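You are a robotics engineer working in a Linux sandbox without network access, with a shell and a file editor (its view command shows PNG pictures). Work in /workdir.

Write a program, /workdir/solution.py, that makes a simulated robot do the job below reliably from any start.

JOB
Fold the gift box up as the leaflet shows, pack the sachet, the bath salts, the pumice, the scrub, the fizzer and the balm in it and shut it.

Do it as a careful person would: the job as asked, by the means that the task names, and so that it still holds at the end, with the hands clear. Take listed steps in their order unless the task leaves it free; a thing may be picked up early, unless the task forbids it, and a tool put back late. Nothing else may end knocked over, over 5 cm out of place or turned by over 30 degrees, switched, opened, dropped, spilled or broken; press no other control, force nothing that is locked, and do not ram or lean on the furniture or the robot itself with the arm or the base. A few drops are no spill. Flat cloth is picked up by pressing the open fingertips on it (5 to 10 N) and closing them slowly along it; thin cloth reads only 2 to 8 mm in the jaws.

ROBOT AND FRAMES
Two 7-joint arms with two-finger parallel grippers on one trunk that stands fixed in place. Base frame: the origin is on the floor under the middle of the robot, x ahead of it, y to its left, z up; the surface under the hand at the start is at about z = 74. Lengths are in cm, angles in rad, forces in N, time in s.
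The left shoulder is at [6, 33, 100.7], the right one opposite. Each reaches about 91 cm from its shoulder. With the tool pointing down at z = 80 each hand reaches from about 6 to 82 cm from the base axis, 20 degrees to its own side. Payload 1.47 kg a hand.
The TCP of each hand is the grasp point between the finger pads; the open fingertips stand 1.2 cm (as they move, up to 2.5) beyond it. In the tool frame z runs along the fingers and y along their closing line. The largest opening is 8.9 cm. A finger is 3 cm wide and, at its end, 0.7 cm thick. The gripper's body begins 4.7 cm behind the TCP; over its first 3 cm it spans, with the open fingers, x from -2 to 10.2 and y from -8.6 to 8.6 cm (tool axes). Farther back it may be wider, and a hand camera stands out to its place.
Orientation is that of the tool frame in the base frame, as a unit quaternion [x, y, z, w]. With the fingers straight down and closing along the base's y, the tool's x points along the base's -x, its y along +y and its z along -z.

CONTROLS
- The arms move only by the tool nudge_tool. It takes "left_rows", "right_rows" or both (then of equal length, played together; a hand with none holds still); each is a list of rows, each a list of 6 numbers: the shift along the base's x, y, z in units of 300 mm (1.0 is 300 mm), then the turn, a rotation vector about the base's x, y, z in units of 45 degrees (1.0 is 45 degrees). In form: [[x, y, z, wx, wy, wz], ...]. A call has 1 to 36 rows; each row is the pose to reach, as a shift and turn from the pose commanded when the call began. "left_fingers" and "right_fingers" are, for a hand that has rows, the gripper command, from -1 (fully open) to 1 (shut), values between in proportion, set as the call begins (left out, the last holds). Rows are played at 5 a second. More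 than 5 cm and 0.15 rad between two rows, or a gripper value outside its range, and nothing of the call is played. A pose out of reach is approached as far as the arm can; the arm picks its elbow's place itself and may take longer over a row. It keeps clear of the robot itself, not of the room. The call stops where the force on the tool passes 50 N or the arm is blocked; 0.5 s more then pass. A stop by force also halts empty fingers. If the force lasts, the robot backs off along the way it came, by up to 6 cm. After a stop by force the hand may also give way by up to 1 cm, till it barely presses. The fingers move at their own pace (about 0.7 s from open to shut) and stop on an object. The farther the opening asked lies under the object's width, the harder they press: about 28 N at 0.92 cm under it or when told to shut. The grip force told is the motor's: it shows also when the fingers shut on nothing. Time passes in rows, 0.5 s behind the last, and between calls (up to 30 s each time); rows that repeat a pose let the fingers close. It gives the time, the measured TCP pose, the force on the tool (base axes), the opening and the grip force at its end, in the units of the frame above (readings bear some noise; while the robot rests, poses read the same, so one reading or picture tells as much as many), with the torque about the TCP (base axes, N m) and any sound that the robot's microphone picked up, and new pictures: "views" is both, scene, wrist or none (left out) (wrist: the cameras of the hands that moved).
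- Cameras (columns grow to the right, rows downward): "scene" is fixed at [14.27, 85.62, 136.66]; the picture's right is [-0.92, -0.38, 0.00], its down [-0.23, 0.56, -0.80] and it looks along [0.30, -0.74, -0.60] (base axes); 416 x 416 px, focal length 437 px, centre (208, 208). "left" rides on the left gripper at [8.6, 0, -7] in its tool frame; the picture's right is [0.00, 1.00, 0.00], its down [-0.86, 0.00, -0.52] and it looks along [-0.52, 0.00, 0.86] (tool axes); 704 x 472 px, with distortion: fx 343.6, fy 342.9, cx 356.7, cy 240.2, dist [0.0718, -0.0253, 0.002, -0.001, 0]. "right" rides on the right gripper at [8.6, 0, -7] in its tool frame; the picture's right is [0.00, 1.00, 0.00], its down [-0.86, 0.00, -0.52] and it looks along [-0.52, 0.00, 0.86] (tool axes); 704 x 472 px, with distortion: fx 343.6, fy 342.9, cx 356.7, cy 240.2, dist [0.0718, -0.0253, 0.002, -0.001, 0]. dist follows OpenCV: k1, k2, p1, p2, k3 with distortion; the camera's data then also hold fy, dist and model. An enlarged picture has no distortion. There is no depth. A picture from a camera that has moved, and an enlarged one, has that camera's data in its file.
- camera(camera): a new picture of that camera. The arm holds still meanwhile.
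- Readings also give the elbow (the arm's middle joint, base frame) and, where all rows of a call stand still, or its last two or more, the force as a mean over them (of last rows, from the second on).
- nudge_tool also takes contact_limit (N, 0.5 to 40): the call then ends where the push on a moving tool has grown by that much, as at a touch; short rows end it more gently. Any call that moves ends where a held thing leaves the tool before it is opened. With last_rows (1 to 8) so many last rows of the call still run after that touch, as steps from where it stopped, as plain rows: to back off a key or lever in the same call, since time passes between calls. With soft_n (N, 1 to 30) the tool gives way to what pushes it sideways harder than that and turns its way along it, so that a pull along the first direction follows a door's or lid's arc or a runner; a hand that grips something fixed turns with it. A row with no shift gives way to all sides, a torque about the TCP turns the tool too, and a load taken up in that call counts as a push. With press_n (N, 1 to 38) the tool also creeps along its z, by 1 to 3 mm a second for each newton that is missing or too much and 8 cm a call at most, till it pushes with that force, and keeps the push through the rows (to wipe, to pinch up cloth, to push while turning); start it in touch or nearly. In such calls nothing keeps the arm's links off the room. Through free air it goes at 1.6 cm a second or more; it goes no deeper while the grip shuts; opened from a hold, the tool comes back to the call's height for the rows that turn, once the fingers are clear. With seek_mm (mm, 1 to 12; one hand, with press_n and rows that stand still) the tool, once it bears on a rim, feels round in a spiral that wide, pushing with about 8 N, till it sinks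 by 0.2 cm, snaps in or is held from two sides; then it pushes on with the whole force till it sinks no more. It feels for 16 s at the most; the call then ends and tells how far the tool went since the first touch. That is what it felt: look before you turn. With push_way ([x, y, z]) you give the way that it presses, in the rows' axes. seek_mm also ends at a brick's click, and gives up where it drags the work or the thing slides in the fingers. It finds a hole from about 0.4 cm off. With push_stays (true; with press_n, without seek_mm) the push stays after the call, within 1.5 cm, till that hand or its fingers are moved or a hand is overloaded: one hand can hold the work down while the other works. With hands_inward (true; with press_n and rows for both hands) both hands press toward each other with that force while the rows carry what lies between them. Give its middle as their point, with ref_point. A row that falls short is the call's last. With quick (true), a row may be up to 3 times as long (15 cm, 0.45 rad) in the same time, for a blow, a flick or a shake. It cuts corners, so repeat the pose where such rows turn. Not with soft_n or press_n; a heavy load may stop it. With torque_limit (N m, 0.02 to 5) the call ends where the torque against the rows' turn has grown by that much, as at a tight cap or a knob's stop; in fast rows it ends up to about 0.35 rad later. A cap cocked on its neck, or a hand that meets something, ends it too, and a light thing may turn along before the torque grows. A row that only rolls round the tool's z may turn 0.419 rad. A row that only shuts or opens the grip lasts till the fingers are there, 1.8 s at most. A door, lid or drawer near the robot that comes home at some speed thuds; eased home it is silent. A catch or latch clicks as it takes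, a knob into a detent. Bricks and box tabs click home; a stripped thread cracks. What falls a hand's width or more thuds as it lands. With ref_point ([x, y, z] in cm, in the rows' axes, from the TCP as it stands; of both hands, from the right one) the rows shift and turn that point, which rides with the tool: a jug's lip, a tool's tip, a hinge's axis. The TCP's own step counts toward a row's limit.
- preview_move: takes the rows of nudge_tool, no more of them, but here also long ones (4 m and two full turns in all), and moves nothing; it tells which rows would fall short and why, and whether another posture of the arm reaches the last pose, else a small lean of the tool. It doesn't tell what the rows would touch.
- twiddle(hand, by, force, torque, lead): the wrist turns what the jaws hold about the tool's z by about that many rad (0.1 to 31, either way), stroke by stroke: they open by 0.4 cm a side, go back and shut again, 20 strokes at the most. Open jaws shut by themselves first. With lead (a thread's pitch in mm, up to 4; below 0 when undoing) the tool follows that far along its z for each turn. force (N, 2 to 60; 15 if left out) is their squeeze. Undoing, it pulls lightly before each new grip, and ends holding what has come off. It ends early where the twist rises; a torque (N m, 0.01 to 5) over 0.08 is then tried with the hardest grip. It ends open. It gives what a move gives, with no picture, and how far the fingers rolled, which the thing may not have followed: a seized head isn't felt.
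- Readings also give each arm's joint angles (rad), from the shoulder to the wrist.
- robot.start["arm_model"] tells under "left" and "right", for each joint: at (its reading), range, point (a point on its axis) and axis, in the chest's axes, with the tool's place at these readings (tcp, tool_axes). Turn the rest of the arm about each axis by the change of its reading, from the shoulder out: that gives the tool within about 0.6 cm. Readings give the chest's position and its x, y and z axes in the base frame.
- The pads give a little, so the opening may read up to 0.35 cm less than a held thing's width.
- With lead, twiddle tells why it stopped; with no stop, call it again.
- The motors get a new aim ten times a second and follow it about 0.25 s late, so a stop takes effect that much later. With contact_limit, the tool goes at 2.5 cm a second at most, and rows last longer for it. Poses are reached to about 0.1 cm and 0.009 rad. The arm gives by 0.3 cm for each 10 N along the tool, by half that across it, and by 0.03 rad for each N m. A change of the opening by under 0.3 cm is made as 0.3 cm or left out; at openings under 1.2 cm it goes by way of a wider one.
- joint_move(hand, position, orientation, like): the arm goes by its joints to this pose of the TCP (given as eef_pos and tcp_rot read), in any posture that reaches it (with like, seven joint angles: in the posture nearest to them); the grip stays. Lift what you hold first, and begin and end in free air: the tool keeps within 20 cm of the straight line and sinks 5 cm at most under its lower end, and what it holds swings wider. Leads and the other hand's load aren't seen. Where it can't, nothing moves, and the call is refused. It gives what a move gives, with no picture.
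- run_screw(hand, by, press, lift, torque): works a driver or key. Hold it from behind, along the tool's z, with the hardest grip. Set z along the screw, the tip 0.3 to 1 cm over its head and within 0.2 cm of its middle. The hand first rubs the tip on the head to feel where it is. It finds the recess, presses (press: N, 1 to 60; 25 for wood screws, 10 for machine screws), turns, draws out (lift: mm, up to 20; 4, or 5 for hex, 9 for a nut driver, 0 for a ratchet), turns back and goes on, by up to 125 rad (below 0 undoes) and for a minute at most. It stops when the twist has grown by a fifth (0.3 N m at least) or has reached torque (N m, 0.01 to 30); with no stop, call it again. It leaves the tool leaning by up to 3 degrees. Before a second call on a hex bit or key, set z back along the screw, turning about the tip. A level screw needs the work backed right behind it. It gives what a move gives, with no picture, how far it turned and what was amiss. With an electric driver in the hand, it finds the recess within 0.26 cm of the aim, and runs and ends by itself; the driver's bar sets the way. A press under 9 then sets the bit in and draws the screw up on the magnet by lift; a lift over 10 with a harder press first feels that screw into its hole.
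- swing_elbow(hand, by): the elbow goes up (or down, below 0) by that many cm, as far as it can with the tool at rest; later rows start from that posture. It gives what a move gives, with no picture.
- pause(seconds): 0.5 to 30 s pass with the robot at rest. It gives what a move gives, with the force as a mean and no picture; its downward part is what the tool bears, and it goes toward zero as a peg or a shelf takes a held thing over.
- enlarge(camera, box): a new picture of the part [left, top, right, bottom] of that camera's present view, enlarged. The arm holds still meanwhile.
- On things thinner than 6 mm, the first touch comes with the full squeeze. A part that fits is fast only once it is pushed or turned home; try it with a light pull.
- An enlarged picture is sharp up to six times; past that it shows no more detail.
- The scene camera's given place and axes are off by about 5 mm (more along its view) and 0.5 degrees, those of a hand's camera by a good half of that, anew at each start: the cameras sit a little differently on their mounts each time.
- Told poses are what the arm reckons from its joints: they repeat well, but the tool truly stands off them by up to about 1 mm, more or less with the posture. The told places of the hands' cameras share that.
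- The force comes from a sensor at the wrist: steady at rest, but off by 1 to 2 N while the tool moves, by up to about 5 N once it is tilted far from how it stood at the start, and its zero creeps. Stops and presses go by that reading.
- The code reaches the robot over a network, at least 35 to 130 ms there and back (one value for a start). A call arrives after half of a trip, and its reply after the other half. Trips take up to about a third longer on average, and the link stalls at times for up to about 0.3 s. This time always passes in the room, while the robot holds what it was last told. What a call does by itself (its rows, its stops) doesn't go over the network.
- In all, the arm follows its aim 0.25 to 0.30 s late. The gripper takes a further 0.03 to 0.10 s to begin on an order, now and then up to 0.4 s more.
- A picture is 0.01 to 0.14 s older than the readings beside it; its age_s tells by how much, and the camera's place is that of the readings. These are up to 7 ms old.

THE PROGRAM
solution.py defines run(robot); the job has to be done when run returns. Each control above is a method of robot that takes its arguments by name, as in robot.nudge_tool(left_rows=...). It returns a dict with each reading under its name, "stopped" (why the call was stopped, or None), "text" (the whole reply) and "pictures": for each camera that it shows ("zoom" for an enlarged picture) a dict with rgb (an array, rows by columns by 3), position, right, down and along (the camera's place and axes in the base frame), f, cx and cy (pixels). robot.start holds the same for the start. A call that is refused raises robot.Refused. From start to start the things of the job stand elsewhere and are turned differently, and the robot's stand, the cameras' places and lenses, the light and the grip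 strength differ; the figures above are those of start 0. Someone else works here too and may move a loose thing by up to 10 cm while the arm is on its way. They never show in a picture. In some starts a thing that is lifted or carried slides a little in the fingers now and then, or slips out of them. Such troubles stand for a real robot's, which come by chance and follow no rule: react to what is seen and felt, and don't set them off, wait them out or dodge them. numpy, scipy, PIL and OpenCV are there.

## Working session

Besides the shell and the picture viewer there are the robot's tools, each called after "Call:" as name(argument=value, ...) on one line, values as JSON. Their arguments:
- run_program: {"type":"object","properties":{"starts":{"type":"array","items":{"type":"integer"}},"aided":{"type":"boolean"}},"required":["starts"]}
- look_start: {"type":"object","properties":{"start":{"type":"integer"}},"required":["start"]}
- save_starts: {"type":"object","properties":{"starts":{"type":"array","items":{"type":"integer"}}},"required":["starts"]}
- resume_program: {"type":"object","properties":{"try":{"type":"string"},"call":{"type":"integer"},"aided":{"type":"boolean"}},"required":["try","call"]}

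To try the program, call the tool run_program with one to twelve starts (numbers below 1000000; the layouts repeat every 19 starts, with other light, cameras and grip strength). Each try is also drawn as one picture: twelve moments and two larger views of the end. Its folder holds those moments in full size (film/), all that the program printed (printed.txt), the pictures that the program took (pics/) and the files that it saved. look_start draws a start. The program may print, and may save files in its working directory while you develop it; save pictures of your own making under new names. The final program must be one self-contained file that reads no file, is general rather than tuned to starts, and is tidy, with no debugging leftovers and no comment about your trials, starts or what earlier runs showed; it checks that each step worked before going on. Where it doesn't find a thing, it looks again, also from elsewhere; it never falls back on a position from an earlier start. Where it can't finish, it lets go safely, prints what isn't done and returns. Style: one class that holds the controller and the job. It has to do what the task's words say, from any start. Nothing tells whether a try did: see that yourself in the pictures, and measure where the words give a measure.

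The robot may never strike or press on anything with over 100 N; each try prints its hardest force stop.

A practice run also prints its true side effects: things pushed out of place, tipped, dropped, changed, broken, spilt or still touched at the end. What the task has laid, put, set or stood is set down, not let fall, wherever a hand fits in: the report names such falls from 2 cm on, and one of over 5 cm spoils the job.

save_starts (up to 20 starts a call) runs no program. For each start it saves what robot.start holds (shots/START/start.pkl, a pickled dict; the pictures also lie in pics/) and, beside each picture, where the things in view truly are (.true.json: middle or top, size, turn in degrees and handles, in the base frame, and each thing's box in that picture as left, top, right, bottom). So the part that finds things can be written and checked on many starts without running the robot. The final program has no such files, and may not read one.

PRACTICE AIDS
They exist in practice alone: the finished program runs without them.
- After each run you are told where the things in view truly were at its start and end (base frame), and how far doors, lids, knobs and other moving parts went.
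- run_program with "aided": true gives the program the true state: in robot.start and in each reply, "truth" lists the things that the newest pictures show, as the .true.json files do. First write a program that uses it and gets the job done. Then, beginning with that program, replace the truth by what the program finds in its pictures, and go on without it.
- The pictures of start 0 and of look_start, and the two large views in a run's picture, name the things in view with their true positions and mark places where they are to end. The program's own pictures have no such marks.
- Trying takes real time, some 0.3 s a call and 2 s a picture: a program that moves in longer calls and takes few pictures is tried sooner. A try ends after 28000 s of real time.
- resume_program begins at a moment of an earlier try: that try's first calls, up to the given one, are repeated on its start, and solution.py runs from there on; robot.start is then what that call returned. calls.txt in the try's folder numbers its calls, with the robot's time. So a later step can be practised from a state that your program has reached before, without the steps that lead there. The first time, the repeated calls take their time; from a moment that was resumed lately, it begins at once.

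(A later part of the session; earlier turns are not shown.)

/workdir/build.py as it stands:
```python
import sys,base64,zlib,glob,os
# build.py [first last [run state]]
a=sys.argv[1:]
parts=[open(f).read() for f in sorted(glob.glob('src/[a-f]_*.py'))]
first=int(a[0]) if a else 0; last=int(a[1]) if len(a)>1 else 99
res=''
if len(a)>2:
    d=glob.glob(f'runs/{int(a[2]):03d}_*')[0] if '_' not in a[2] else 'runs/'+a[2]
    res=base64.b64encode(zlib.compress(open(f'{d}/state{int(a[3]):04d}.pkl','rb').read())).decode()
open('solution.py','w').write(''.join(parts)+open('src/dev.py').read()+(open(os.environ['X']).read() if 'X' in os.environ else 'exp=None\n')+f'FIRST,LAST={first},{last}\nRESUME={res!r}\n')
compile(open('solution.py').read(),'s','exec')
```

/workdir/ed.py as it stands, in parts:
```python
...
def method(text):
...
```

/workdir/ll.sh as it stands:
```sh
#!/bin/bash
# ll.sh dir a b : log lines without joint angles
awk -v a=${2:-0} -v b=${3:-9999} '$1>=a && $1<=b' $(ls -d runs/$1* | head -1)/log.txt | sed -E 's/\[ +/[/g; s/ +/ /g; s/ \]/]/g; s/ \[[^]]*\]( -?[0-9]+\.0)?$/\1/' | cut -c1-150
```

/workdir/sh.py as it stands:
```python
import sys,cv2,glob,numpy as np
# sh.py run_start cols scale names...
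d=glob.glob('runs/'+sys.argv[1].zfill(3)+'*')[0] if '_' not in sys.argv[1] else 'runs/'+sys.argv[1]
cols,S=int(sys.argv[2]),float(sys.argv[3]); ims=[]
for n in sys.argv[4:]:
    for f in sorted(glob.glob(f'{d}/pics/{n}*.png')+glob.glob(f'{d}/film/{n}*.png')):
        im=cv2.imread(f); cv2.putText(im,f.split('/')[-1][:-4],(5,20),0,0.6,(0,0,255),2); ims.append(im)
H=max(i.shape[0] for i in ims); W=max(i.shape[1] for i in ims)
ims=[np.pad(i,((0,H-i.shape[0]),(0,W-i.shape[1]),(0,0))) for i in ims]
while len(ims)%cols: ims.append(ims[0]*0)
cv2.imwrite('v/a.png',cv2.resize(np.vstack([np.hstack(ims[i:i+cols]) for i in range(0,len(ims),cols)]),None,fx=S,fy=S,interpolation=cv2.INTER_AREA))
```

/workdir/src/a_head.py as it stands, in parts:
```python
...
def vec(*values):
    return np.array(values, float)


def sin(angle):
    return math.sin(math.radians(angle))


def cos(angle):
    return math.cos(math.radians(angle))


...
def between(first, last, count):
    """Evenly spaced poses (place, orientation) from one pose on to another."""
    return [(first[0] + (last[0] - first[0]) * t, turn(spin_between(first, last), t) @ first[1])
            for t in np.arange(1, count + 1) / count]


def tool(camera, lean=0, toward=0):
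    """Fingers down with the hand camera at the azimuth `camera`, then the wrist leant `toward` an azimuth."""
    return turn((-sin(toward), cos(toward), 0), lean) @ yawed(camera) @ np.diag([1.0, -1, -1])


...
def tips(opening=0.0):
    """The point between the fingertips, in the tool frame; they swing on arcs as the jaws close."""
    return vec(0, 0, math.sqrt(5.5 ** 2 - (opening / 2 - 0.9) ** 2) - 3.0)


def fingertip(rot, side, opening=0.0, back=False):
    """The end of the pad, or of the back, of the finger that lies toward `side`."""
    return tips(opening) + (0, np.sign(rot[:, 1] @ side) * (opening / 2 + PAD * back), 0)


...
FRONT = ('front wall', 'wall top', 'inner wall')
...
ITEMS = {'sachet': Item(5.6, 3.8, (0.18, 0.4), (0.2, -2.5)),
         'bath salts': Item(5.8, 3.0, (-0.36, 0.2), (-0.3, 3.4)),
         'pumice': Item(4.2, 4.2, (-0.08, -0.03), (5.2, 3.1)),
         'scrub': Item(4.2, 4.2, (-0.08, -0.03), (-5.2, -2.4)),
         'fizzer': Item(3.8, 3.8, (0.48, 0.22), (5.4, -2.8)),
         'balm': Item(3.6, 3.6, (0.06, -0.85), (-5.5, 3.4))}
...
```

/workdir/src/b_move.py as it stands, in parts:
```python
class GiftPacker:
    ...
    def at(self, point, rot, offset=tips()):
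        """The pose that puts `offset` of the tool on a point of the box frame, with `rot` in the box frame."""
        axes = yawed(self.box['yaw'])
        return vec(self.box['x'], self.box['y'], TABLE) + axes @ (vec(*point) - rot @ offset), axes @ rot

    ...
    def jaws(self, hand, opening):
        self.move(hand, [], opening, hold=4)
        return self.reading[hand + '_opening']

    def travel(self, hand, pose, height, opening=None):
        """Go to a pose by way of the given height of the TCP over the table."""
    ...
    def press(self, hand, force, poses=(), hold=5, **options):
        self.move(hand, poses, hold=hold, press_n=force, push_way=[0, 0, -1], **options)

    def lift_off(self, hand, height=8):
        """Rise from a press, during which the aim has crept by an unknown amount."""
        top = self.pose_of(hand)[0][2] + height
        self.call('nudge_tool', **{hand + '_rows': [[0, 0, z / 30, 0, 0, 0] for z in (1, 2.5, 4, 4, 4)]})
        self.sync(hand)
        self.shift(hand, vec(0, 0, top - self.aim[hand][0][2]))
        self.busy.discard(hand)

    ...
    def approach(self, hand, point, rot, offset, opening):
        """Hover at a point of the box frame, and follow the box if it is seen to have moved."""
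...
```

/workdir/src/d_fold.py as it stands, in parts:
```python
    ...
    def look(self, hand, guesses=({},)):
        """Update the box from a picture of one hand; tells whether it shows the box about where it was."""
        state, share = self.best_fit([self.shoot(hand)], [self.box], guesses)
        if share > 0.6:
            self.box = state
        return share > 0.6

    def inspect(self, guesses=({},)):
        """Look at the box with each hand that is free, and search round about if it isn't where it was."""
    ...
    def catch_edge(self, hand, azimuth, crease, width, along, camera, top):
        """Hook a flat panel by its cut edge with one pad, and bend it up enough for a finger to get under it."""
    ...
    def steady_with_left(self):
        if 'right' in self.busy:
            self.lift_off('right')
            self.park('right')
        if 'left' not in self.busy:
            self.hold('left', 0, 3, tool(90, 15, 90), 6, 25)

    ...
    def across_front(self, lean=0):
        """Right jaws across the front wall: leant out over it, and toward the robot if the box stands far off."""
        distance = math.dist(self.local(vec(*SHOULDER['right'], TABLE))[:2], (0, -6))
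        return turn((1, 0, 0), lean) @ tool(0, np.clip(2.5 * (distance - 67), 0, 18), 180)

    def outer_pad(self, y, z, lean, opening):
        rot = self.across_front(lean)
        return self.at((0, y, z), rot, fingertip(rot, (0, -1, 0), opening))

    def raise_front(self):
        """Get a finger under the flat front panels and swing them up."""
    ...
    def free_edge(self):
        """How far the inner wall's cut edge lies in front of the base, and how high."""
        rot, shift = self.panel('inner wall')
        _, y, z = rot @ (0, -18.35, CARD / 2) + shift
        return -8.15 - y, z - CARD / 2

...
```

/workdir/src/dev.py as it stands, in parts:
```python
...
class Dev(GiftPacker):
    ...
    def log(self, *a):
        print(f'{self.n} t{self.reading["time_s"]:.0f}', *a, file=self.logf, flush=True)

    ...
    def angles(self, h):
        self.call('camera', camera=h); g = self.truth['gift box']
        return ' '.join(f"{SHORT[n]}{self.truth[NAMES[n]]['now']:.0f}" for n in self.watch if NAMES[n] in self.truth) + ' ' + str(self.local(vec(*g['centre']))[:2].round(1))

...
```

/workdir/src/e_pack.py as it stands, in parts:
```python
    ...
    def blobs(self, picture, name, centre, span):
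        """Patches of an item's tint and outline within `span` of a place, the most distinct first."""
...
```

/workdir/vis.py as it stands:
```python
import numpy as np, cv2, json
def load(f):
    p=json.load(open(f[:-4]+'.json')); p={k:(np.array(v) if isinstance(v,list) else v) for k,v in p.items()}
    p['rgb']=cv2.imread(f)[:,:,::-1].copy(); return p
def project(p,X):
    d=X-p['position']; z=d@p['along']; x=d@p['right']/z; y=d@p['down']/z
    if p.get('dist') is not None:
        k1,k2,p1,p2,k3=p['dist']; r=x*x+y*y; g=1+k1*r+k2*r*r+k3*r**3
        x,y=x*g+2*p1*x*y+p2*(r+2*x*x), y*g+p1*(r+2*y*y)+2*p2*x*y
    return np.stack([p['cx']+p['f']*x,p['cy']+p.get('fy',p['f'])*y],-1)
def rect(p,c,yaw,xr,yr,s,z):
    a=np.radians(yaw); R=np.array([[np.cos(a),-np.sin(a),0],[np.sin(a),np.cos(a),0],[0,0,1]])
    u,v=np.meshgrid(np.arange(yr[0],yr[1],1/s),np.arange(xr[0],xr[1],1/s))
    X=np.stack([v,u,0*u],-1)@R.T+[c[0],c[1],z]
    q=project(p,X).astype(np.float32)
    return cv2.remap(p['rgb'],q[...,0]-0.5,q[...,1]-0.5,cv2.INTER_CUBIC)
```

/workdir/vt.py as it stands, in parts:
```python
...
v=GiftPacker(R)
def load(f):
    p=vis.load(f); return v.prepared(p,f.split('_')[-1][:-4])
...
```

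```bash
cd /workdir && ./ll.sh 064_start1 239 | cut -c1-110; ls runs/064_start1/pics | tail -8 | tr '\n' ' '; ./ll.sh 061_start13 179 229 | cut -c1-100
```

```text
239 t450 . move r [0.36 -11.49 3.1] [0.2 -9.1 6.1] 8.93 g1 -9.0
240 t451 . move r [0.03 -15.85 6.25] [0.2 -0.3 0.3] 8.88 g0 -9.0
241 t451 look1 r 42/53 58.54 22.19 0.8 e(-0.1 0.1 -0.2) wt11/14 iw10/5 nw91 nfe84 nbe91 fw86 ffe80 fbe87
242 t452 . move r [-0.25 -15.99 9.6] [0.1 -0.1 0.1] 8.88 g0 -10.0
243 t453 . move r [-0.12 -22.59 9.59] [0. 0.1 0.2] 4.96 g0 -10.0
244 t454 . move r [-0. -22.59 7.85] [-0.1 -0.3 0.1] 4.96 g0 -10.0
245 t456 . move r [0.26 -21.74 1.08] [-3.4 -7.6 13.6] 5.21 g6 -8.0
246 t456 other -4.0 2.0 23.0 fwr-0 wt14 iw5
247 t457 . move r [0.01 -20.71 1.99] [1.1 -2.2 0.1] 4.96 g0 -8.0
248 t457 other -4.0 2.0 24.0 fwr2 wt18 iw8
249 t458 . move r [-0.03 -19.86 3.64] [-0.4 -2.3 0.2] 4.96 g0 -9.0
250 t458 other -4.0 2.0 24.0 fwr8 wt25 iw11
251 t460 . move r [0.02 -18.75 5.04] [-0.3 -2.5 -0.1] 4.96 g0 -9.0
252 t460 other -4.0 2.0 24.0 fwr14 wt30 iw14
253 t461 . move r [-0. -17.43 6.2] [-0.3 -2.9 -0.4] 4.96 g0 -9.0
254 t461 other -4.0 2.0 24.0 fwr23 wt32 iw15
255 t462 . move r [-0. -15.83 7.16] [-0.1 -2.5 0.7] 4.99 g0 -9.0
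256 t462 other -4.0 2.0 24.0 fwr34 wt32 iw15
257 t463 . move r [-0.01 -14.19 7.78] [1.1 -2.5 0.7] 5.04 g0 -9.0
258 t463 other -4.0 2.0 24.0 fwr44 wt32 iw15
259 t464 . move r [0.02 -13.35 7.99] [1.1 -2.4 1.2] 5.04 g0 -9.0
260 t464 other -4.0 2.0 24.0 fwr48 wt32 iw15
261 t468 . move r [0.41 -11.77 5.57] [3.1 -5.4 5.4] 5.33 g5 -14.0
263 t468 fwr32 wt34 iw15
264 t470 . move r [0.49 -10.81 6.27] [-3.7 -16.5 15.4] 5.64 g10 -13.0
265 t470 fwr46 wt29 iw7
266 t472 . move r [0.71 -9.03 6.25] [5.1 -8.6 9.7] 5.56 g5 -13.0
267 t472 fwr69 wt-4 iw-7
268 t474 . move r [0.69 -7.62 6.54] [5.4 -6.6 7.] 5.56 g5 -12.0
269 t474 fwr87 wt-19 iw-10
308_right.json 308_right.png 310_right.json 310_right.png 311_scene.json 311_scene.png 312_left.json 312_left.png 179 t368 look25 r 195/236 49.29 21.80 -2.1 e(-0.1 0.1 -0.1) nw92 nfe82 nbe88 fw87 ffe79 fbe89
179 t368 == the front wall
180 t370 . move r [0.03 -14.61 11.62] [0.1 -0.1 0.6] 8.88 g0 -10.0
181 t371 . move r [-0.04 -14.51 3.93] [-0. 0.4 0.4] 8.88 g0 -8.0
182 t371 look26 r 50/59 49.42 21.77 -2.3 e(0.0 0.1 -0.3) nw92 nfe81 nbe88 fw87 ffe79 fbe89
183 t373 . move r [-0. -14.39 -0.21] [-0.1 0.3 0.2] 8.88 g0 -7.0
184 t374 . move r [-0.03 -14.41 -0.89] [-0.1 0.1 0.4] 8.88 g0 -7.0
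185 t376 . move r [-0. -14.45 -1.] [-0.7 -0.4 4.2] 8.92 g0 -7.0
186 t378 . move r [0.1 -13.74 -1.05] [-3.7 -10.4 6.1] 8.92 g1 -6.0
187 t381 . move r [0.16 -13.48 0.26] [0.1 -10.9 1.1] 8.92 g1 -7.0
188 t386 . move r [0.23 -11.33 3.2] [-1.1 -9.9 8.1] 8.92 g1 -7.0
189 t387 . move r [-0.03 -15.71 6.39] [-0. 0.3 0.1] 8.88 g0 -8.0
190 t387 look27 r 45/54 49.51 21.91 -1.9 e(0.0 0.0 0.1) wt12/16 iw12/5 nw92 nfe82 nbe88 fw86 ffe80 f
191 t389 . move r [-0.06 -22.66 9.61] [-0. 0.1 0.4] 4.96 g0 -10.0
192 t390 . move r [0.02 -22.67 7.88] [0.2 -0.2 0.5] 4.96 g0 -10.0
193 t394 . move r [0.03 -13.28 8.01] [-0.1 -1.9 1.6] 4.96 g0 -8.0
194 t397 . move r [0.02 -11.33 5.37] [-0.9 -0.9 1.3] 4.96 g0 -13.0
195 t399 . move r [-0.05 -6.86 6.1] [-0.9 -1. 0.7] 4.96 g0 -12.0
196 t401 . move r [0.11 -6.35 5.58] [-0.7 -1.6 3.6] 4.59 g0 -10.0
197 t404 . move r [0.24 -6.28 4.61] [-2.1 -6.8 9.4] 4.22 g0 -6.0
198 t406 . move r [0.13 -6.35 3.43] [1.3 0.4 3.9] 4.25 g1 -6.0
199 t407 . move r [0.1 -6.24 2.75] [0.6 1. 5.8] 4.29 g1 -6.0
200 t409 . move r [0.1 -6.29 1.99] [-0.5 0. 6.9] 4.22 g2 -6.0
201 t411 . move r [0.12 -6.66 2.01] [-1.8 -2.3 7.2] 3.18 g3 -6.0
202 t412 . move r [0.13 -7.28 1.98] [-0.3 -2.4 5.] 2.07 g28 -6.0
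203 t414 . move r [0.14 -7.54 2.07] [-2.8 -6.2 5.9] 1.48 g28 -6.0
204 t415 . move r [0.13 -7.53 2.05] [-1. -3. 6.4] 1.48 g28 -6.0
205 t417 . move r [0.12 -7.68 2.09] [-0.2 -0.7 5.5] 1.18 g28 -7.0
206 t418 . move r [0.14 -7.79 2.02] [-1.3 -4. 7.2] 0.93 g28 -6.0
207 t420 . move r [0.14 -7.78 2.02] [-4.4 -6.3 13.8] 0.93 g27 -6.0
208 t422 . move r [0.15 -7.77 2.01] [-10.8 -11.5 27.6] 0.93 g27 -6.0
209 t423 . move r [0.2 -7.66 1.89] [-7.4 -4.6 32.4] 1.26 g28 -6.0
210 t424 HEARD click, click
210 t424 . move r [0.19 -7.75 1.8] [-10.5 -12.7 33.2] 0.96 g28 -6.0
211 t426 . move r [0.19 -7.75 1.79] [-3.8 -7.9 17.9] 0.96 g28 -6.0
212 t428 . move r [0.2 -7.75 1.79] [-7.4 -10.4 27.1] 0.96 g28 -6.0
213 t429 STOP stopped in row 2 (right hand): the force on the tool passed its limit at 52 N (the rea
213 t429 . move r [-0.21 -7.66 0.34] [-0.6 -0.7 2.8] 2.04 g0 -6.0
214 t430 . move r [-0.15 -7.59 4.27] [-0.3 0.1 0.3] 1.7 g0 -6.0
215 t432 . let_go r [-0.17 -7.59 8.28] [-0.2 0.1 0.4] 1.7 g0 -7.0
216 t433 . move r [-0.16 -7.61 9.26] [-0.4 0.1 0.1] 1.7 g0 -7.0
217 t434 . move l [0.12 3.94 4.02] [-0.3 -0.3 0.4] 6.1 g0
218 t436 . let_go l [0.16 3.91 7.99] [-0.6 -0.4 0.5] 6.1 g0
219 t437 . move l [0.19 3.89 9.06] [-0.3 -0.6 0.] 6.1 g0
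220 t440 . move l [-1.21 10.96 20.7] [-0.4 -0.3 0.1] 6.1 g0
221 t441 . move l [-1.18 10.94 20.72] [-0.4 -0.1 0.3] 6.1 g0
222 t443 . move r [6.97 -18.41 18.66] [-0.3 0.3 0.1] 1.7 g0 -12.0
223 t445 . move r [7.05 -18.44 18.76] [-0.3 0.2 0.] 1.7 g0 -12.0
225 t445 look28 lr 369/402 49.77 21.99 -2.1 e(-0.0 0.1 -0.1) fwr89 wt89/82 iw90/97 nw91 nfe82/90 nbe
226 t448 . fold_front l [-1.46 10.89 24.71] [-0.2 -0.7 0.2] 6.1 g0
227 t449 . move l [-1.49 10.85 28.73] [-0.1 -0.2 0.5] 6.1 g0
228 t452 . move l [-1.3 10.99 20.75] [-0.1 -0.5 0.2] 6.1 g0
229 t453 . move l [-1.3 10.99 20.75] [-0.2 -0.4 0.3] 6.1 g0
229 t453 == lifting the flap
```

```bash
cd /workdir && python3 sh.py 064_start1 2 0.8 304 310 311 312; ls runs/064_start1/pics | tail -24 | grep png | tr '\n' ' '
```

```text
293_right.png 295_right.png 297_right.png 299_right.png 301_right.png 303_scene.png 304_right.png 306_right.png 308_right.png 310_right.png 311_scene.png 312_left.png 
```

View /workdir/v/a.png

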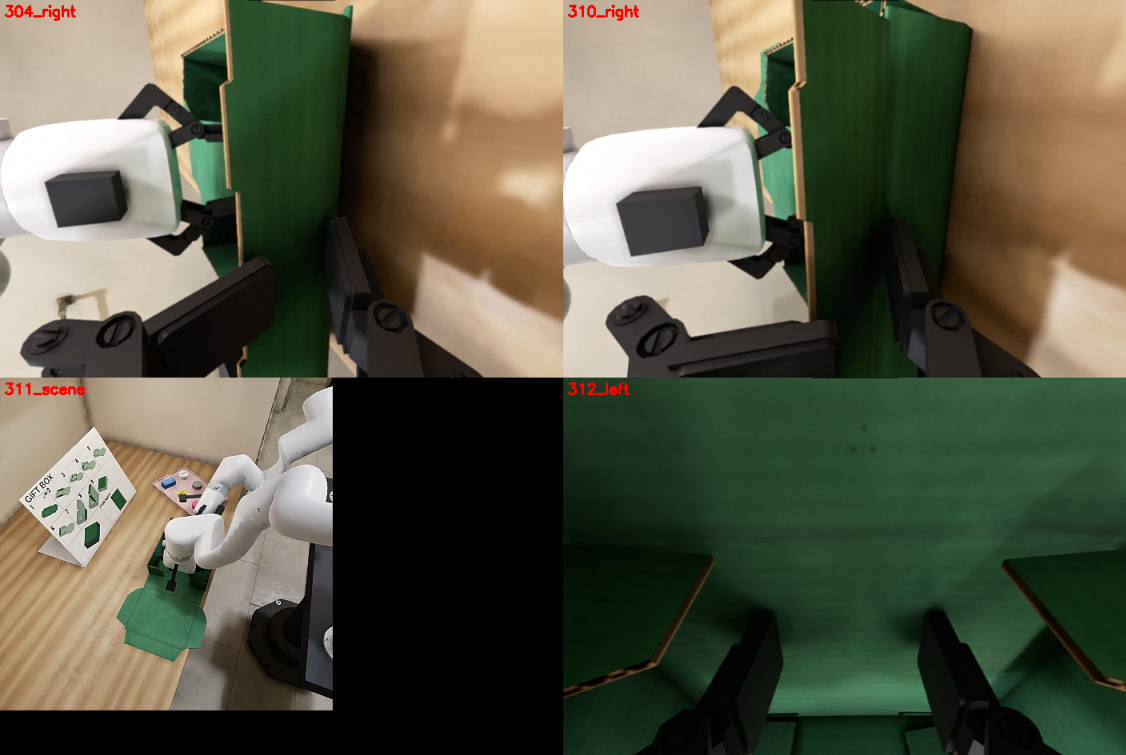

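```bash
cd /workdir && cat > x.py <<'EOF'
def exp(s):
    s.watch=FRONT
    s.clicks=0; s.steady_with_left(); s.catch_edge('right', -90, 13.3, 5.05, vec(0, 0, 0), 0, 60)
    s.look('right', guesses=[dict(zip(FRONT, (0, a, a))) for a in (12, 20, 0)])
    mv=s.move
    def move(hand, poses, *a, **k):
        if len(poses)==2:
            for p in between(s.aim[hand],poses[0],3)+between(poses[0],poses[1],3):
                mv(hand,[p]); s.log(s.angles('right'))
        else: mv(hand, poses, *a, **k); s.log(s.angles('right'))
    s.move=move
    s.raise_front()
    for y,z in ((-11,3.4),(-9.6,3.7),(-8.3,4)):
        s.move('right',[s.outer_pad(y,z,60,5)],step=0.7,hold=2)
EOF
X=x.py python3 build.py 0 0 061_start13 179
```

```text
(no output)
```

Call:
resume_program(try="061_start13", call=179, aided=true)

```text
start 13: the program ran to its end; ended at 409 s after 38 calls; force stops 0; side effects: gift box is still touched; gift box inner is still touched; picture: runs/065_start13/film.png
truly, at the start (base frame, cm): gift box middle [53.7, 25.8, 74.1], turned -23.0 degrees; sachet middle [57.9, -7.2, 75.6], turned -8.0 degrees; gift box inside top [53.7, 26.0, 74.3], turned -23.0 degrees; bath salts middle [62.7, -26.2, 75.7], turned -17.0 degrees; pumice middle [55.9, -15.8, 75.5], turned -12.0 degrees; scrub middle [54.2, -24.4, 75.6], turned -20.0 degrees; fizzer middle [66.5, -9.0, 75.6], turned -12.0 degrees; balm middle [64.6, -17.6, 75.4], turned -2.0 degrees; gift box inner wall middle [47.5, 11.0, 74.1], turned to -0.0 degrees (shut 90.0, open 0.0); gift box wall top middle [48.5, 13.5, 74.1], turned to -0.0 degrees (shut 90.0, open 0.0); pink toiletry tray middle [60.2, -16.7, 74.6], turned -12.0 degrees; gift box front wall middle [49.6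, 16.0, 74.1], turned to -0.0 degrees (shut 90.0, open 0.0); gift box left front ear middle [38.4, 20.5, 74.1], turned to -0.0 degrees (shut 90.0, open 0.0); gift box right front ear middle [60.6, 11.2, 74.1], turned to -0.0 degrees (shut 90.0, open 0.0); gift box left side middle [42.5, 30.5, 74.1], turned to 0.0 degrees (shut 90.0, open 0.0); gift box right side middle [64.8, 21.1, 74.1], turned to 0.0 degrees (shut 90.0, open 0.0)
truly, at the end (base frame, cm): gift box middle [49.5, 21.9, 74.1], turned -2.0 degrees; sachet middle [57.9, -7.2, 75.6], turned -8.0 degrees; gift box inside top [49.5, 22.1, 74.3], turned -2.0 degrees; bath salts middle [62.7, -26.2, 75.7], turned -17.0 degrees; pumice middle [55.9, -15.8, 75.5], turned -12.0 degrees; scrub middle [54.2, -24.4, 75.6], turned -20.0 degrees; fizzer middle [66.5, -9.0, 75.6], turned -12.0 degrees; balm middle [64.6, -17.6, 75.4], turned -2.0 degrees; gift box wall top middle [49.3, 14.0, 79.3], turned to 26.7 degrees (shut 90.0, open 0.0); gift box inner wall middle [49.3, 15.5, 81.4], turned to 10.4 degrees (shut 90.0, open 0.0); gift box front wall middle [49.2, 13.8, 76.6], turned to 90.5 degrees (shut 90.0, open 0.0); gift box back wall middle [49.9, 32.5, 74.1], turned to 0.0 degrees (shut 90.0, open 0.0); gift box left front ear middle [42.4, 14.3, 76.7], turned to 90.2 degrees (shut 90.0, open 0.0); gift box right back ear middle [57.0, 29.5, 76.8], turned to 89.0 degrees (shut 90.0, open 0.0); gift box right front ear middle [56.3, 14.0, 76.9], turned to 92.0 degrees (shut 90.0, open 0.0); gift box left back ear middle [42.7, 30.0, 76.7], turned to 89.3 degrees (shut 90.0, open 0.0)
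truly, parts that move: gift box inner wall turns from 90 (shut) to 0 (open) degrees: -0 at the start, -0 to 18.5 on the way, 10.4 at the end; gift box wall top turns from 90 (shut) to 0 (open) degrees: -0 at the start, -0 to 37.9 on the way, 26.7 at the end; gift box front wall turns from 90 (shut) to 0 (open) degrees: -0 at the start, -0 to 90.5 on the way, 90.5 at the end; gift box left front ear turns from 90 (shut) to 0 (open) degrees: -0 at the start, -57.7 to 142.2 on the way, 90.2 at the end; gift box right front ear turns from 90 (shut) to 0 (open) degrees: -0 at the start, -27.9 to 140.1 on the way, 92 at the end; gift box left side turns from 90 (shut) to 0 (open) degrees: 0 at the start, 0 to 154.3 on the way, 86.6 at the end; gift box right side turns from 90 (shut) to 0 (open) degrees: 0 at the start, 0 to 146.6 on the way, 83.9 at the end; gift box left back ear turns from 90 (shut) to 0 (open) degrees: 0 at the start, -57.6 to 151.1 on the way, 89.3 at the end
done 217 408.7
```

```bash
cd /workdir && ./ll.sh 065_start13 192 | cut -c1-100 | paste - - | sed -E 's/t[0-9]+ //g; s/\. \w+ r//'
```

```text
192  [-0.26 -15.8 9.55] [-0.2 0.3 0.1] 8.88 g0 -9.0	193 fwr0 wiw5
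194  [-0.06 -22.68 9.57] [0.1 0.2 0.2] 4.96 g0 -10.0	195 fwr0 wiw5
196  [-0.02 -22.69 7.78] [-0.2 -0. 0.6] 4.96 g0 -10.0	197 fwr0 wiw5
198  [0. -13.25 7.88] [-0.1 -1.9 0.8] 4.96 g0 -8.0	199 fwr60 wiw14
200  [0.03 -12.83 7.28] [1. -1.4 0.8] 4.96 g0 -9.0	201 fwr63 wiw13
202  [-0.04 -12.47 6.69] [0.3 -1.2 1.1] 4.96 g0 -10.0	203 fwr64 wiw12
204  [0.03 -12.05 6.19] [0.2 -1. 0.8] 4.96 g0 -12.0	205 fwr65 wiw12
206  [0.03 -11.77 5.85] [-0.5 -0.8 0.4] 4.96 g0 -12.0	207 fwr66 wiw11
208  [-0.02 -11.51 5.52] [-1.4 -0.7 0.6] 4.96 g0 -13.0	209 fwr66 wiw10
210  [0.02 -11.37 5.25] [-0.5 -0.6 0.5] 4.96 g0 -13.0	211 fwr64 wiw10
212  [-0.01 -9.57 5.48] [-0. -1.1 0.8] 4.96 g0 -13.0	213 fwr77 wiw10
214  [-0.03 -8.2 5.8] [-0.2 -0.8 0.6] 4.96 g0 -13.0	215 fwr85 wiw10
216  [0.02 -6.92 6.09] [-0.3 -1.4 0.7] 4.96 g0 -12.0	217 fwr90 wiw10
```

```bash
cd /workdir && cat > e.py <<'EOF'
from ed import *
method('''
    def raise_front(self):
        """Swing the front panels up with the shut fingers, which unlike open ones don't give way."""
        rot = tool(0)
        if self.free_edge()[1] < 1.2:
            self.catch_edge('right', -90, 13.3, 5.05, vec(0, 0, 0), 0, 60)
            self.look('right', guesses=[dict(zip(FRONT, (0, a, a))) for a in (12, 20, 0)])
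        reach, height = self.free_edge()
        if height < 1.2:
            raise RuntimeError('the edge of the inner wall slipped off the pad')
        back = fingertip(rot, (0, 1, 0), back=True)
        radius, first = math.hypot(reach, height) - 0.15, math.degrees(math.atan2(height, reach))
        self.travel('right', self.at((0, -19.6, 8), rot, back), 12, 0)
        self.move('right', [self.at(point, rot, back) for point in (
            (0, -19.4, 0.4),
            *((0, -8.45 - radius * cos(a), radius * sin(a) - 1.6) for a in np.linspace(max(first, 12), 80, 14)))])
        self.move('right', [self.outer_pad(-8.8, 7.8, 25, 0), self.outer_pad(-6.8, 7.5, 45, 0)], step=0.7, hold=10)
        self.move('right', [self.outer_pad(-14.2, 5.8, 45, 0)], step=1.5)

    def roll_front(self):
        """Keep the front wall upright with one pad while the other finger rolls the inner wall over the ears."""
        if self.box['front wall'] < 40:
            self.raise_front()
        else:
            self.approach('right', (0, -16, 12), self.across_front(45), tips(), 5)
        self.move('right', [self.outer_pad(-16, 4, 45, 5)], 5, hold=3)
        self.move('right', [self.outer_pad(*pose, 5) for pose in ((-13, 3.4, 50), (-11, 3.4, 60), (-8.3, 4, 60))],
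                  step=0.7, hold=2)
        self.move('right', [self.outer_pad(-8.3, 4, lean, 4.6) for lean in (55, 50, 45, 40, 35)], 4.6)
        self.move('right', [self.outer_pad(-8.4, 3.9, lean, 4.2) for lean in range(30, -1, -5)], 4.2)
        for z in (3.1, 2.3, 1.5):
            self.move('right', [self.outer_pad(-8.6, z, 0, 4.2)], step=0.4, hold=2)
            if self.force('right')[2] > 22:
                raise RuntimeError('the inner wall has landed on an ear')

    def lock_front(self):
        """Fold the inner wall down, pinch it home against the front wall and press its tabs into the base.

        Its edge jams on the base short of home; rocking the pinch lifts it free again and again.
        """
        self.clicks = 0
        self.outcomes = [dict(zip(FRONT, angles)) for angles in (
            (90, 90, 90), (50, 55, 50), (50, 50, 15), (45, 25, 10), (15, 20, 15))]
        self.steady_with_left()
        self.roll_front()
        self.move('right', [self.outer_pad(-8.4, 1.5, 0, 3.2)], 3.2, hold=3)
        self.move('right', [self.outer_pad(-8.4, 1.5, 0, 2.2)], 0, hold=4)
        force = 15
        for _ in range(9):
            if self.reading['right_opening'] < 1.05:
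                self.press('right', force)
                force = min(force + 11, 36)
            if self.clicks >= 2:
                break
            for lean in (8, -1):
                self.move('right', [self.outer_pad(-8.35, 1.5, lean, self.reading['right_opening'])], hold=2)
        if force > 15:
            self.press('right', 2, hold=8)
        self.jaws('right', 2.2)
        self.lift_off('right')
        self.inspect(self.outcomes)
''')
EOF
python3 e.py; python3 build.py 3 4 061_start1 229
```

```text
(no output)
```

Call:
resume_program(try="061_start1", call=229, aided=true)

```text
start 1: the program ran to its end; ended at 512 s after 48 calls; force stops 0; side effects: none; picture: runs/066_start1/film.png
truly, at the start (base frame, cm): gift box middle [67.9, 23.4, 74.1], turned 38.0 degrees; sachet middle [58.6, -13.4, 75.6], turned 65.0 degrees; gift box inside top [67.8, 23.6, 74.3], turned 38.0 degrees; bath salts middle [78.1, -14.5, 75.7], turned 56.0 degrees; pumice middle [66.2, -17.9, 75.5], turned 61.0 degrees; scrub middle [74.0, -22.0, 75.6], turned 53.0 degrees; fizzer middle [62.8, -5.8, 75.6], turned 61.0 degrees; balm middle [70.5, -10.2, 75.4], turned 71.0 degrees; gift box left back ear middle [51.9, 24.2, 74.1], turned to 0.0 degrees (shut 90.0, open 0.0); gift box left side middle [58.4, 16.0, 74.1], turned to 0.0 degrees (shut 90.0, open 0.0); gift box left lid wing middle [46.2, 33.0, 74.1], turned to 0.0 degrees (shut 90.0, open 0.0); pink toiletry tray middle [68.3, -14.0, 74.6], turned 61.0 degrees; gift box left front ear middle [65.1, 7.5, 74.1], turned to -0.0 degrees (shut 90.0, open 0.0); gift box back wall middle [61.3, 31.7, 74.1], turned to -0.0 degrees (shut 90.0, open 0.0); gift box lid middle [55.1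, 39.6, 74.1], turned to -0.0 degrees (shut 90.0, open 0.0); gift box front wall middle [74.4, 15.1, 74.1], turned to -0.0 degrees (shut 90.0, open 0.0)
truly, at the end (base frame, cm): gift box middle [58.4, 22.0, 74.2], turned 1.0 degrees; sachet middle [58.6, -13.4, 75.6], turned 65.0 degrees; gift box inside top [58.4, 22.2, 74.3], turned 1.0 degrees; bath salts middle [78.1, -14.5, 75.7], turned 56.0 degrees; scrub middle [74.0, -22.0, 75.6], turned 53.0 degrees; fizzer middle [62.8, -5.8, 75.6], turned 61.0 degrees; balm middle [70.5, -10.2, 75.4], turned 71.0 degrees; gift box wall top middle [58.5, 14.1, 79.0], turned to 79.9 degrees (shut 90.0, open 0.0); gift box right front ear middle [65.3, 14.2, 76.6], turned to 89.6 degrees (shut 90.0, open 0.0); gift box front wall middle [58.5, 13.8, 76.6], turned to 89.5 degrees (shut 90.0, open 0.0); gift box left back ear middle [51.4, 29.7, 76.5], turned to 91.2 degrees (shut 90.0, open 0.0); gift box inner wall middle [58.5, 14.5, 76.7], turned to 99.1 degrees (shut 90.0, open 0.0); gift box right back ear middle [65.3, 30.0, 76.6], turned to 87.9 degrees (shut 90.0, open 0.0); gift box back wall middle [58.3, 32.6, 74.2], turned to -0.2 degrees (shut 90.0, open 0.0); gift box left front ear middle [51.8, 14.1, 76.5], turned to 89.6 degrees (shut 90.0, open 0.0); gift box lid middle [58.2, 42.6, 74.1], turned to 0.2 degrees (shut 90.0, open 0.0)
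truly, parts that move: gift box left back ear turns from 90 (shut) to 0 (open) degrees: 0 at the start, 0 to 91.3 on the way, 91.2 at the end; gift box left side turns from 90 (shut) to 0 (open) degrees: 0 at the start, 0 to 91.2 on the way, 90.5 at the end; gift box left lid wing turns from 90 (shut) to 0 (open) degrees: 0 at the start, 0 to 0 on the way, 0 at the end; gift box left front ear turns from 90 (shut) to 0 (open) degrees: -0 at the start, -0 to 105.3 on the way, 89.6 at the end; gift box back wall turns from 90 (shut) to 0 (open) degrees: -0 at the start, -0.2 to -0 on the way, -0.2 at the end; gift box lid turns from 90 (shut) to 0 (open) degrees: -0 at the start, -0 to 0.2 on the way, 0.2 at the end; gift box front wall turns from 90 (shut) to 0 (open) degrees: -0 at the start, -0 to 91.1 on the way, 89.5 at the end; gift box right back ear turns from 90 (shut) to 0 (open) degrees: 88 at the start, 87.9 to 88 on the way, 87.9 at the end
done 277 512.0
```

```bash
cd /workdir && ./ll.sh 066_start1 240 | cut -c1-100 | sed -E 's/t[0-9]+ //g; s/\. \w+ r//' | head -34
```

```text
240  [0.06 -15.81 6.33] [0.1 -0.3 0.2] 8.88 g0 -9.0
241 look1 r 43/54 58.47 22.15 0.8 e(-0.1 0.0 -0.2) wt11/16 iw10/4 nw91 nfe84 nbe91 fw86 ffe80 f
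242  [-0.16 -15.98 9.55] [0.2 -0.4 -0.1] 8.88 g0 -10.0
243  [-0.05 -20.23 9.55] [-0.2 -0.1 -0.2] 0.0 g22 -10.0
244  [-0.03 -20.18 8.03] [0.3 -0.3 0.] 0.0 g23 -9.0
245  [-0.01 -10.81 8.21] [-0.1 -2.3 1.6] 0.0 g23 -9.0
246  [-0.04 -6.93 7.47] [0.3 -2.6 1.] 0.0 g22 -11.0
247  [0.01 -14.16 5.78] [-0.1 0. 0.2] 0.0 g23 -13.0
248  [-0. -14.09 5.59] [-0.1 -0.4 -0.1] 4.96 g0 -13.0
249  [0.03 -7.11 6.07] [-0.8 -4.1 0.9] 4.99 g1 -12.0
250  [0.12 -6.48 5.54] [-0.5 -4.5 3.9] 4.6 g2 -10.0
251  [0.22 -6.32 4.75] [-3.7 -9. 12.4] 4.12 g0 -6.0
252  [0.01 -6.28 3.4] [0.6 -0.6 4.3] 4.15 g1 -6.0
253  [0.02 -6.28 2.8] [-0.7 -1.3 7.1] 4.24 g2 -6.0
254  [-0.09 -6.24 1.66] [0.5 -0.1 5.2] 4.2 g2 -6.0
255  [-0.08 -6.74 1.43] [-0.1 0.8 0.2] 3.29 g2 -6.0
256  [-0.02 -7.36 1.55] [-1.7 -1.3 0.3] 2.04 g25 -6.0
257  [0.02 -7.61 1.66] [-2.2 -3.6 0.1] 1.56 g25 -6.0
258  [0.05 -7.61 1.74] [0. -2.2 2.6] 1.44 g22 -6.0
259  [0.05 -7.77 1.73] [3. 0.6 1.3] 1.24 g28 -6.0
260  [0.05 -7.88 1.7] [0.3 -3.6 3.6] 0.92 g22 -6.0
261  [0.05 -7.88 1.7] [-4.2 -6.5 12.5] 0.92 g21 -6.0
262  [0.06 -7.72 1.66] [-0.3 1.5 11.9] 1.27 g28 -6.0
263 HEARD click, click
263  [0.05 -7.87 1.57] [-4.7 -7.3 14.6] 0.96 g26 -6.0
264  [0.07 -7.86 1.57] [-9.9 -10.4 23.5] 0.96 g26 -6.0
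265  [0.07 -7.87 1.57] [-0.6 -3.8 5.3] 0.96 g26 -6.0
266  [-0.08 -7.75 1.49] [0.4 -0.5 0.6] 2.23 g0 -6.0
267  [-0.05 -7.77 5.51] [0.2 -0.2 0.2] 2.23 g0 -6.0
268  [-0.07 -7.77 9.47] [0.3 -0.1 0.2] 2.23 g0 -7.0
269  [-0.06 -7.79 11.66] [0.3 -0.1 0.2] 2.23 g0 -7.0
270  [4.68 -17.29 18.83] [0.3 -0.2 0.2] 2.23 g0 -14.0
271  [4.65 -17.39 18.97] [0.3 -0.1 0.2] 2.23 g0 -14.0
272 look2 r 139/210 58.69 22.24 0.4 e(-0.1 0.1 -0.6) fwr90 wt90/80 iw90/99 nw91 nfe84/90 nbe91 
```

```bash
cd /workdir && ls runs/063_start18/pics | grep png | tail -22 | tr '\n' ' '; sed -n '460,464p' runs/063_start18/calls.txt; cat vt.py | head -30
```

```text
437_right.png 444_right.png 450_right.png 454_right.png 462_right.png 468_right.png 472_right.png 491_left.png 492_right.png 496_right.png 501_right.png 509_right.png 515_right.png 522_right.png 547_left.png 548_right.png 554_right.png 579_left.png 580_right.png 585_right.png 609_left.png 610_right.png 460 835.0 s nudge_tool
461 836.2 s nudge_tool
462 836.2 s camera
463 837.1 s nudge_tool
464 838.6 s nudge_tool
import time,glob,sys,json,pickle
exec(''.join(open(f).read() for f in sorted(glob.glob('src/[a-f]_*.py'))))
exec(open('src/dev.py').read().split('class Dev')[0])
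import vis
class R: start=pickle.load(open('shots/0/start.pkl','rb'))
v=GiftPacker(R)
def load(f):
    p=vis.load(f); return v.prepared(p,f.split('_')[-1][:-4])
def flat(x=0,y=0,yaw=0,**k): return {**dict.fromkeys(PANELS,0.0),'x':x,'y':y,'yaw':yaw,**{a.replace('_',' '):b for a,b in k.items()}}
def draw(p,st,radius=2,S=1):
    im=cv2.resize(np.uint8(np.nan_to_num(p['rgb'][:,:,::-1],nan=90)),None,fx=S,fy=S,interpolation=cv2.INTER_CUBIC)
    picked,n,seen,hit=v.match(p,st,radius)
    if not len(picked): return im
    H,W=p['green'].shape; uv=np.float32(np.dstack(np.meshgrid(np.arange(W),np.arange(H))+(np.zeros((H,W)),)))
    q=v.sample(p,uv,v.project(p,st,v.rims(v.frames(st),picked))[None])[0]
    for (a,b,_),h in zip(q,hit):
        if np.isfinite(a): cv2.circle(im,(int((a+.5)*S),int((b+.5)*S)),1,(255,255,0) if h else (0,0,255),-1)
    return im
def show(ims,cols=3,S=1):
    H=max(i.shape[0] for i in ims); W=max(i.shape[1] for i in ims)
    ims=[np.pad(i,((0,H-i.shape[0]),(0,W-i.shape[1]),(0,0))) for i in ims]
    while len(ims)%cols: ims.append(ims[0]*0)
    cv2.imwrite('v/a.png',cv2.resize(np.vstack([np.hstack(ims[i:i+cols]) for i in range(0,len(ims),cols)]),None,fx=S,fy=S,interpolation=cv2.INTER_AREA))
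def truth(s):
    for f in sorted(glob.glob(f'shots/{s}/pics/*.true.json')):
        d=json.load(open(f))
        for t in (d if isinstance(d,list) else d['things']):
            if t['name']=='gift box': return t['centre'][:2],t['yaw']
def rundir(r): return glob.glob(f'runs/{int(r):03d}_*')[0]
def getlook(r,i):
```

```bash
cd /workdir && python3 sh.py 063_start18 2 0.8 515 468
```

```text
(no output)
```

View /workdir/v/a.png

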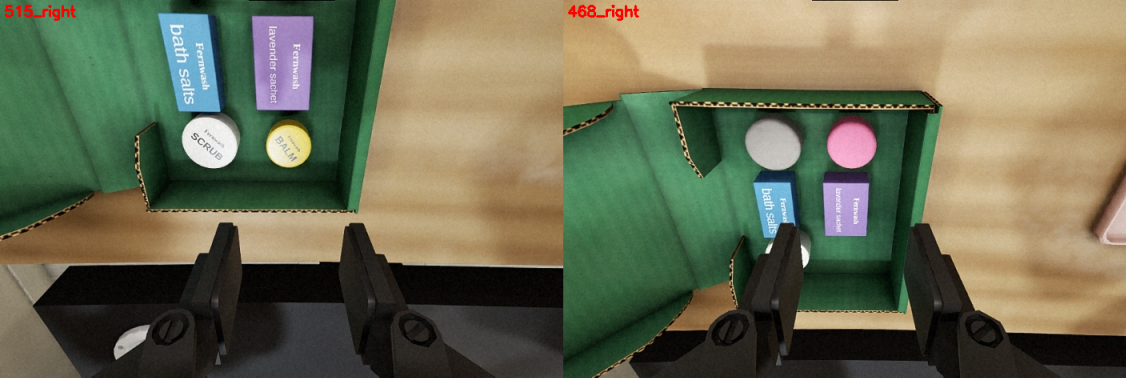

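```bash
cd /workdir && cat > t9.py <<'EOF'
from vt import *
p=load('runs/063_start18/pics/515_right.png')
rgb=p['rgb']+8; t=np.log(rgb[...,::2]/rgb[...,1:2])
for y in range(150,215,8): print(y,[tuple(t[y,x].round(2).tolist()) for x in range(336,392,11)], rgb[y,362].round())
v.box.update(x=42.9,y=19,yaw=0)
for n in ITEMS: print(n,v.blobs(p,n,(37.3,16),12))
EOF
python3 t9.py
```

```text
150 [(-0.5299999713897705, -0.33000001311302185), (-0.44999998807907104, -0.5199999809265137), (0.14000000059604645, -1.1200000047683716), (-0.05999999865889549, -0.800000011920929), (-0.5, -0.4099999964237213), (-0.5400000214576721, -0.33000001311302185)] [89. 75. 24.]
158 [(-0.5299999713897705, -0.36000001430511475), (0.1599999964237213, -1.3600000143051147), (0.07999999821186066, -0.6200000047683716), (0.10000000149011612, -0.7599999904632568), (-0.07000000029802322, -0.7900000214576721), (-0.5299999713897705, -0.3499999940395355)] [235. 219. 113.]
166 [(-0.03999999910593033, -0.75), (0.029999999329447746, -0.1899999976158142), (0.029999999329447746, -0.28999999165534973), (0.03999999910593033, -0.41999998688697815), (0.07999999821186066, -0.7400000095367432), (-0.5299999713897705, -0.3400000035762787)] [241. 231. 164.]
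174 [(0.03999999910593033, -0.3799999952316284), (-0.009999999776482582, -0.05999999865889549), (0.029999999329447746, -0.23999999463558197), (0.05000000074505806, -0.3799999952316284), (0.05999999865889549, -0.5199999809265137), (-0.5899999737739563, -0.3499999940395355)] [220. 214. 167.]
182 [(0.019999999552965164, -0.10000000149011612), (0.009999999776482582, -0.10999999940395355), (0.009999999776482582, -0.14000000059604645), (0.029999999329447746, -0.27000001072883606), (0.05000000074505806, -0.49000000953674316), (-0.5199999809265137, -0.4399999976158142)] [244. 235. 183.]
190 [(0.029999999329447746, -0.1899999976158142), (0.0, -0.10000000149011612), (0.019999999552965164, -0.11999999731779099), (0.029999999329447746, -0.3100000023841858), (0.05000000074505806, -0.47999998927116394), (-0.5699999928474426, -0.3100000023841858)] [244. 235. 188.]
198 [(-0.3400000035762787, -0.6000000238418579), (0.009999999776482582, -0.09000000357627869), (0.029999999329447746, -0.18000000715255737), (0.019999999552965164, -0.1899999976158142), (0.05999999865889549, -0.5799999833106995), (-0.5600000023841858, -0.3100000023841858)] [205. 201. 172.]
206 [(-0.5400000214576721, -0.4300000071525574), (-0.05000000074505806, -0.6000000238418579), (0.03999999910593033, -0.25999999046325684), (0.03999999910593033, -0.5), (-0.6399999856948853, -0.5400000214576721), (-0.5600000023841858, -0.41999998688697815)] [237. 227. 166.]
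214 [(-0.5799999833106995, -0.4300000071525574), (-0.5400000214576721, -0.38999998569488525), (-0.5099999904632568, -0.38999998569488525), (-0.5400000214576721, -0.4399999976158142), (-0.5699999928474426, -0.4300000071525574), (-0.5899999737739563, -0.41999998688697815)] [40. 67. 44.]
sachet [Blob(place=array([43.3 , 16.23]), heading=180.0, brightness=np.float32(147.09317))]
bath salts [Blob(place=array([43.22, 22.22]), heading=180.0, brightness=np.float32(186.05211))]
pumice [Blob(place=array([37.9 , 21.93]), heading=180.0, brightness=np.float32(241.5734))]
scrub [Blob(place=array([37.9 , 21.93]), heading=180.0, brightness=np.float32(241.5734))]
fizzer []
balm []
```

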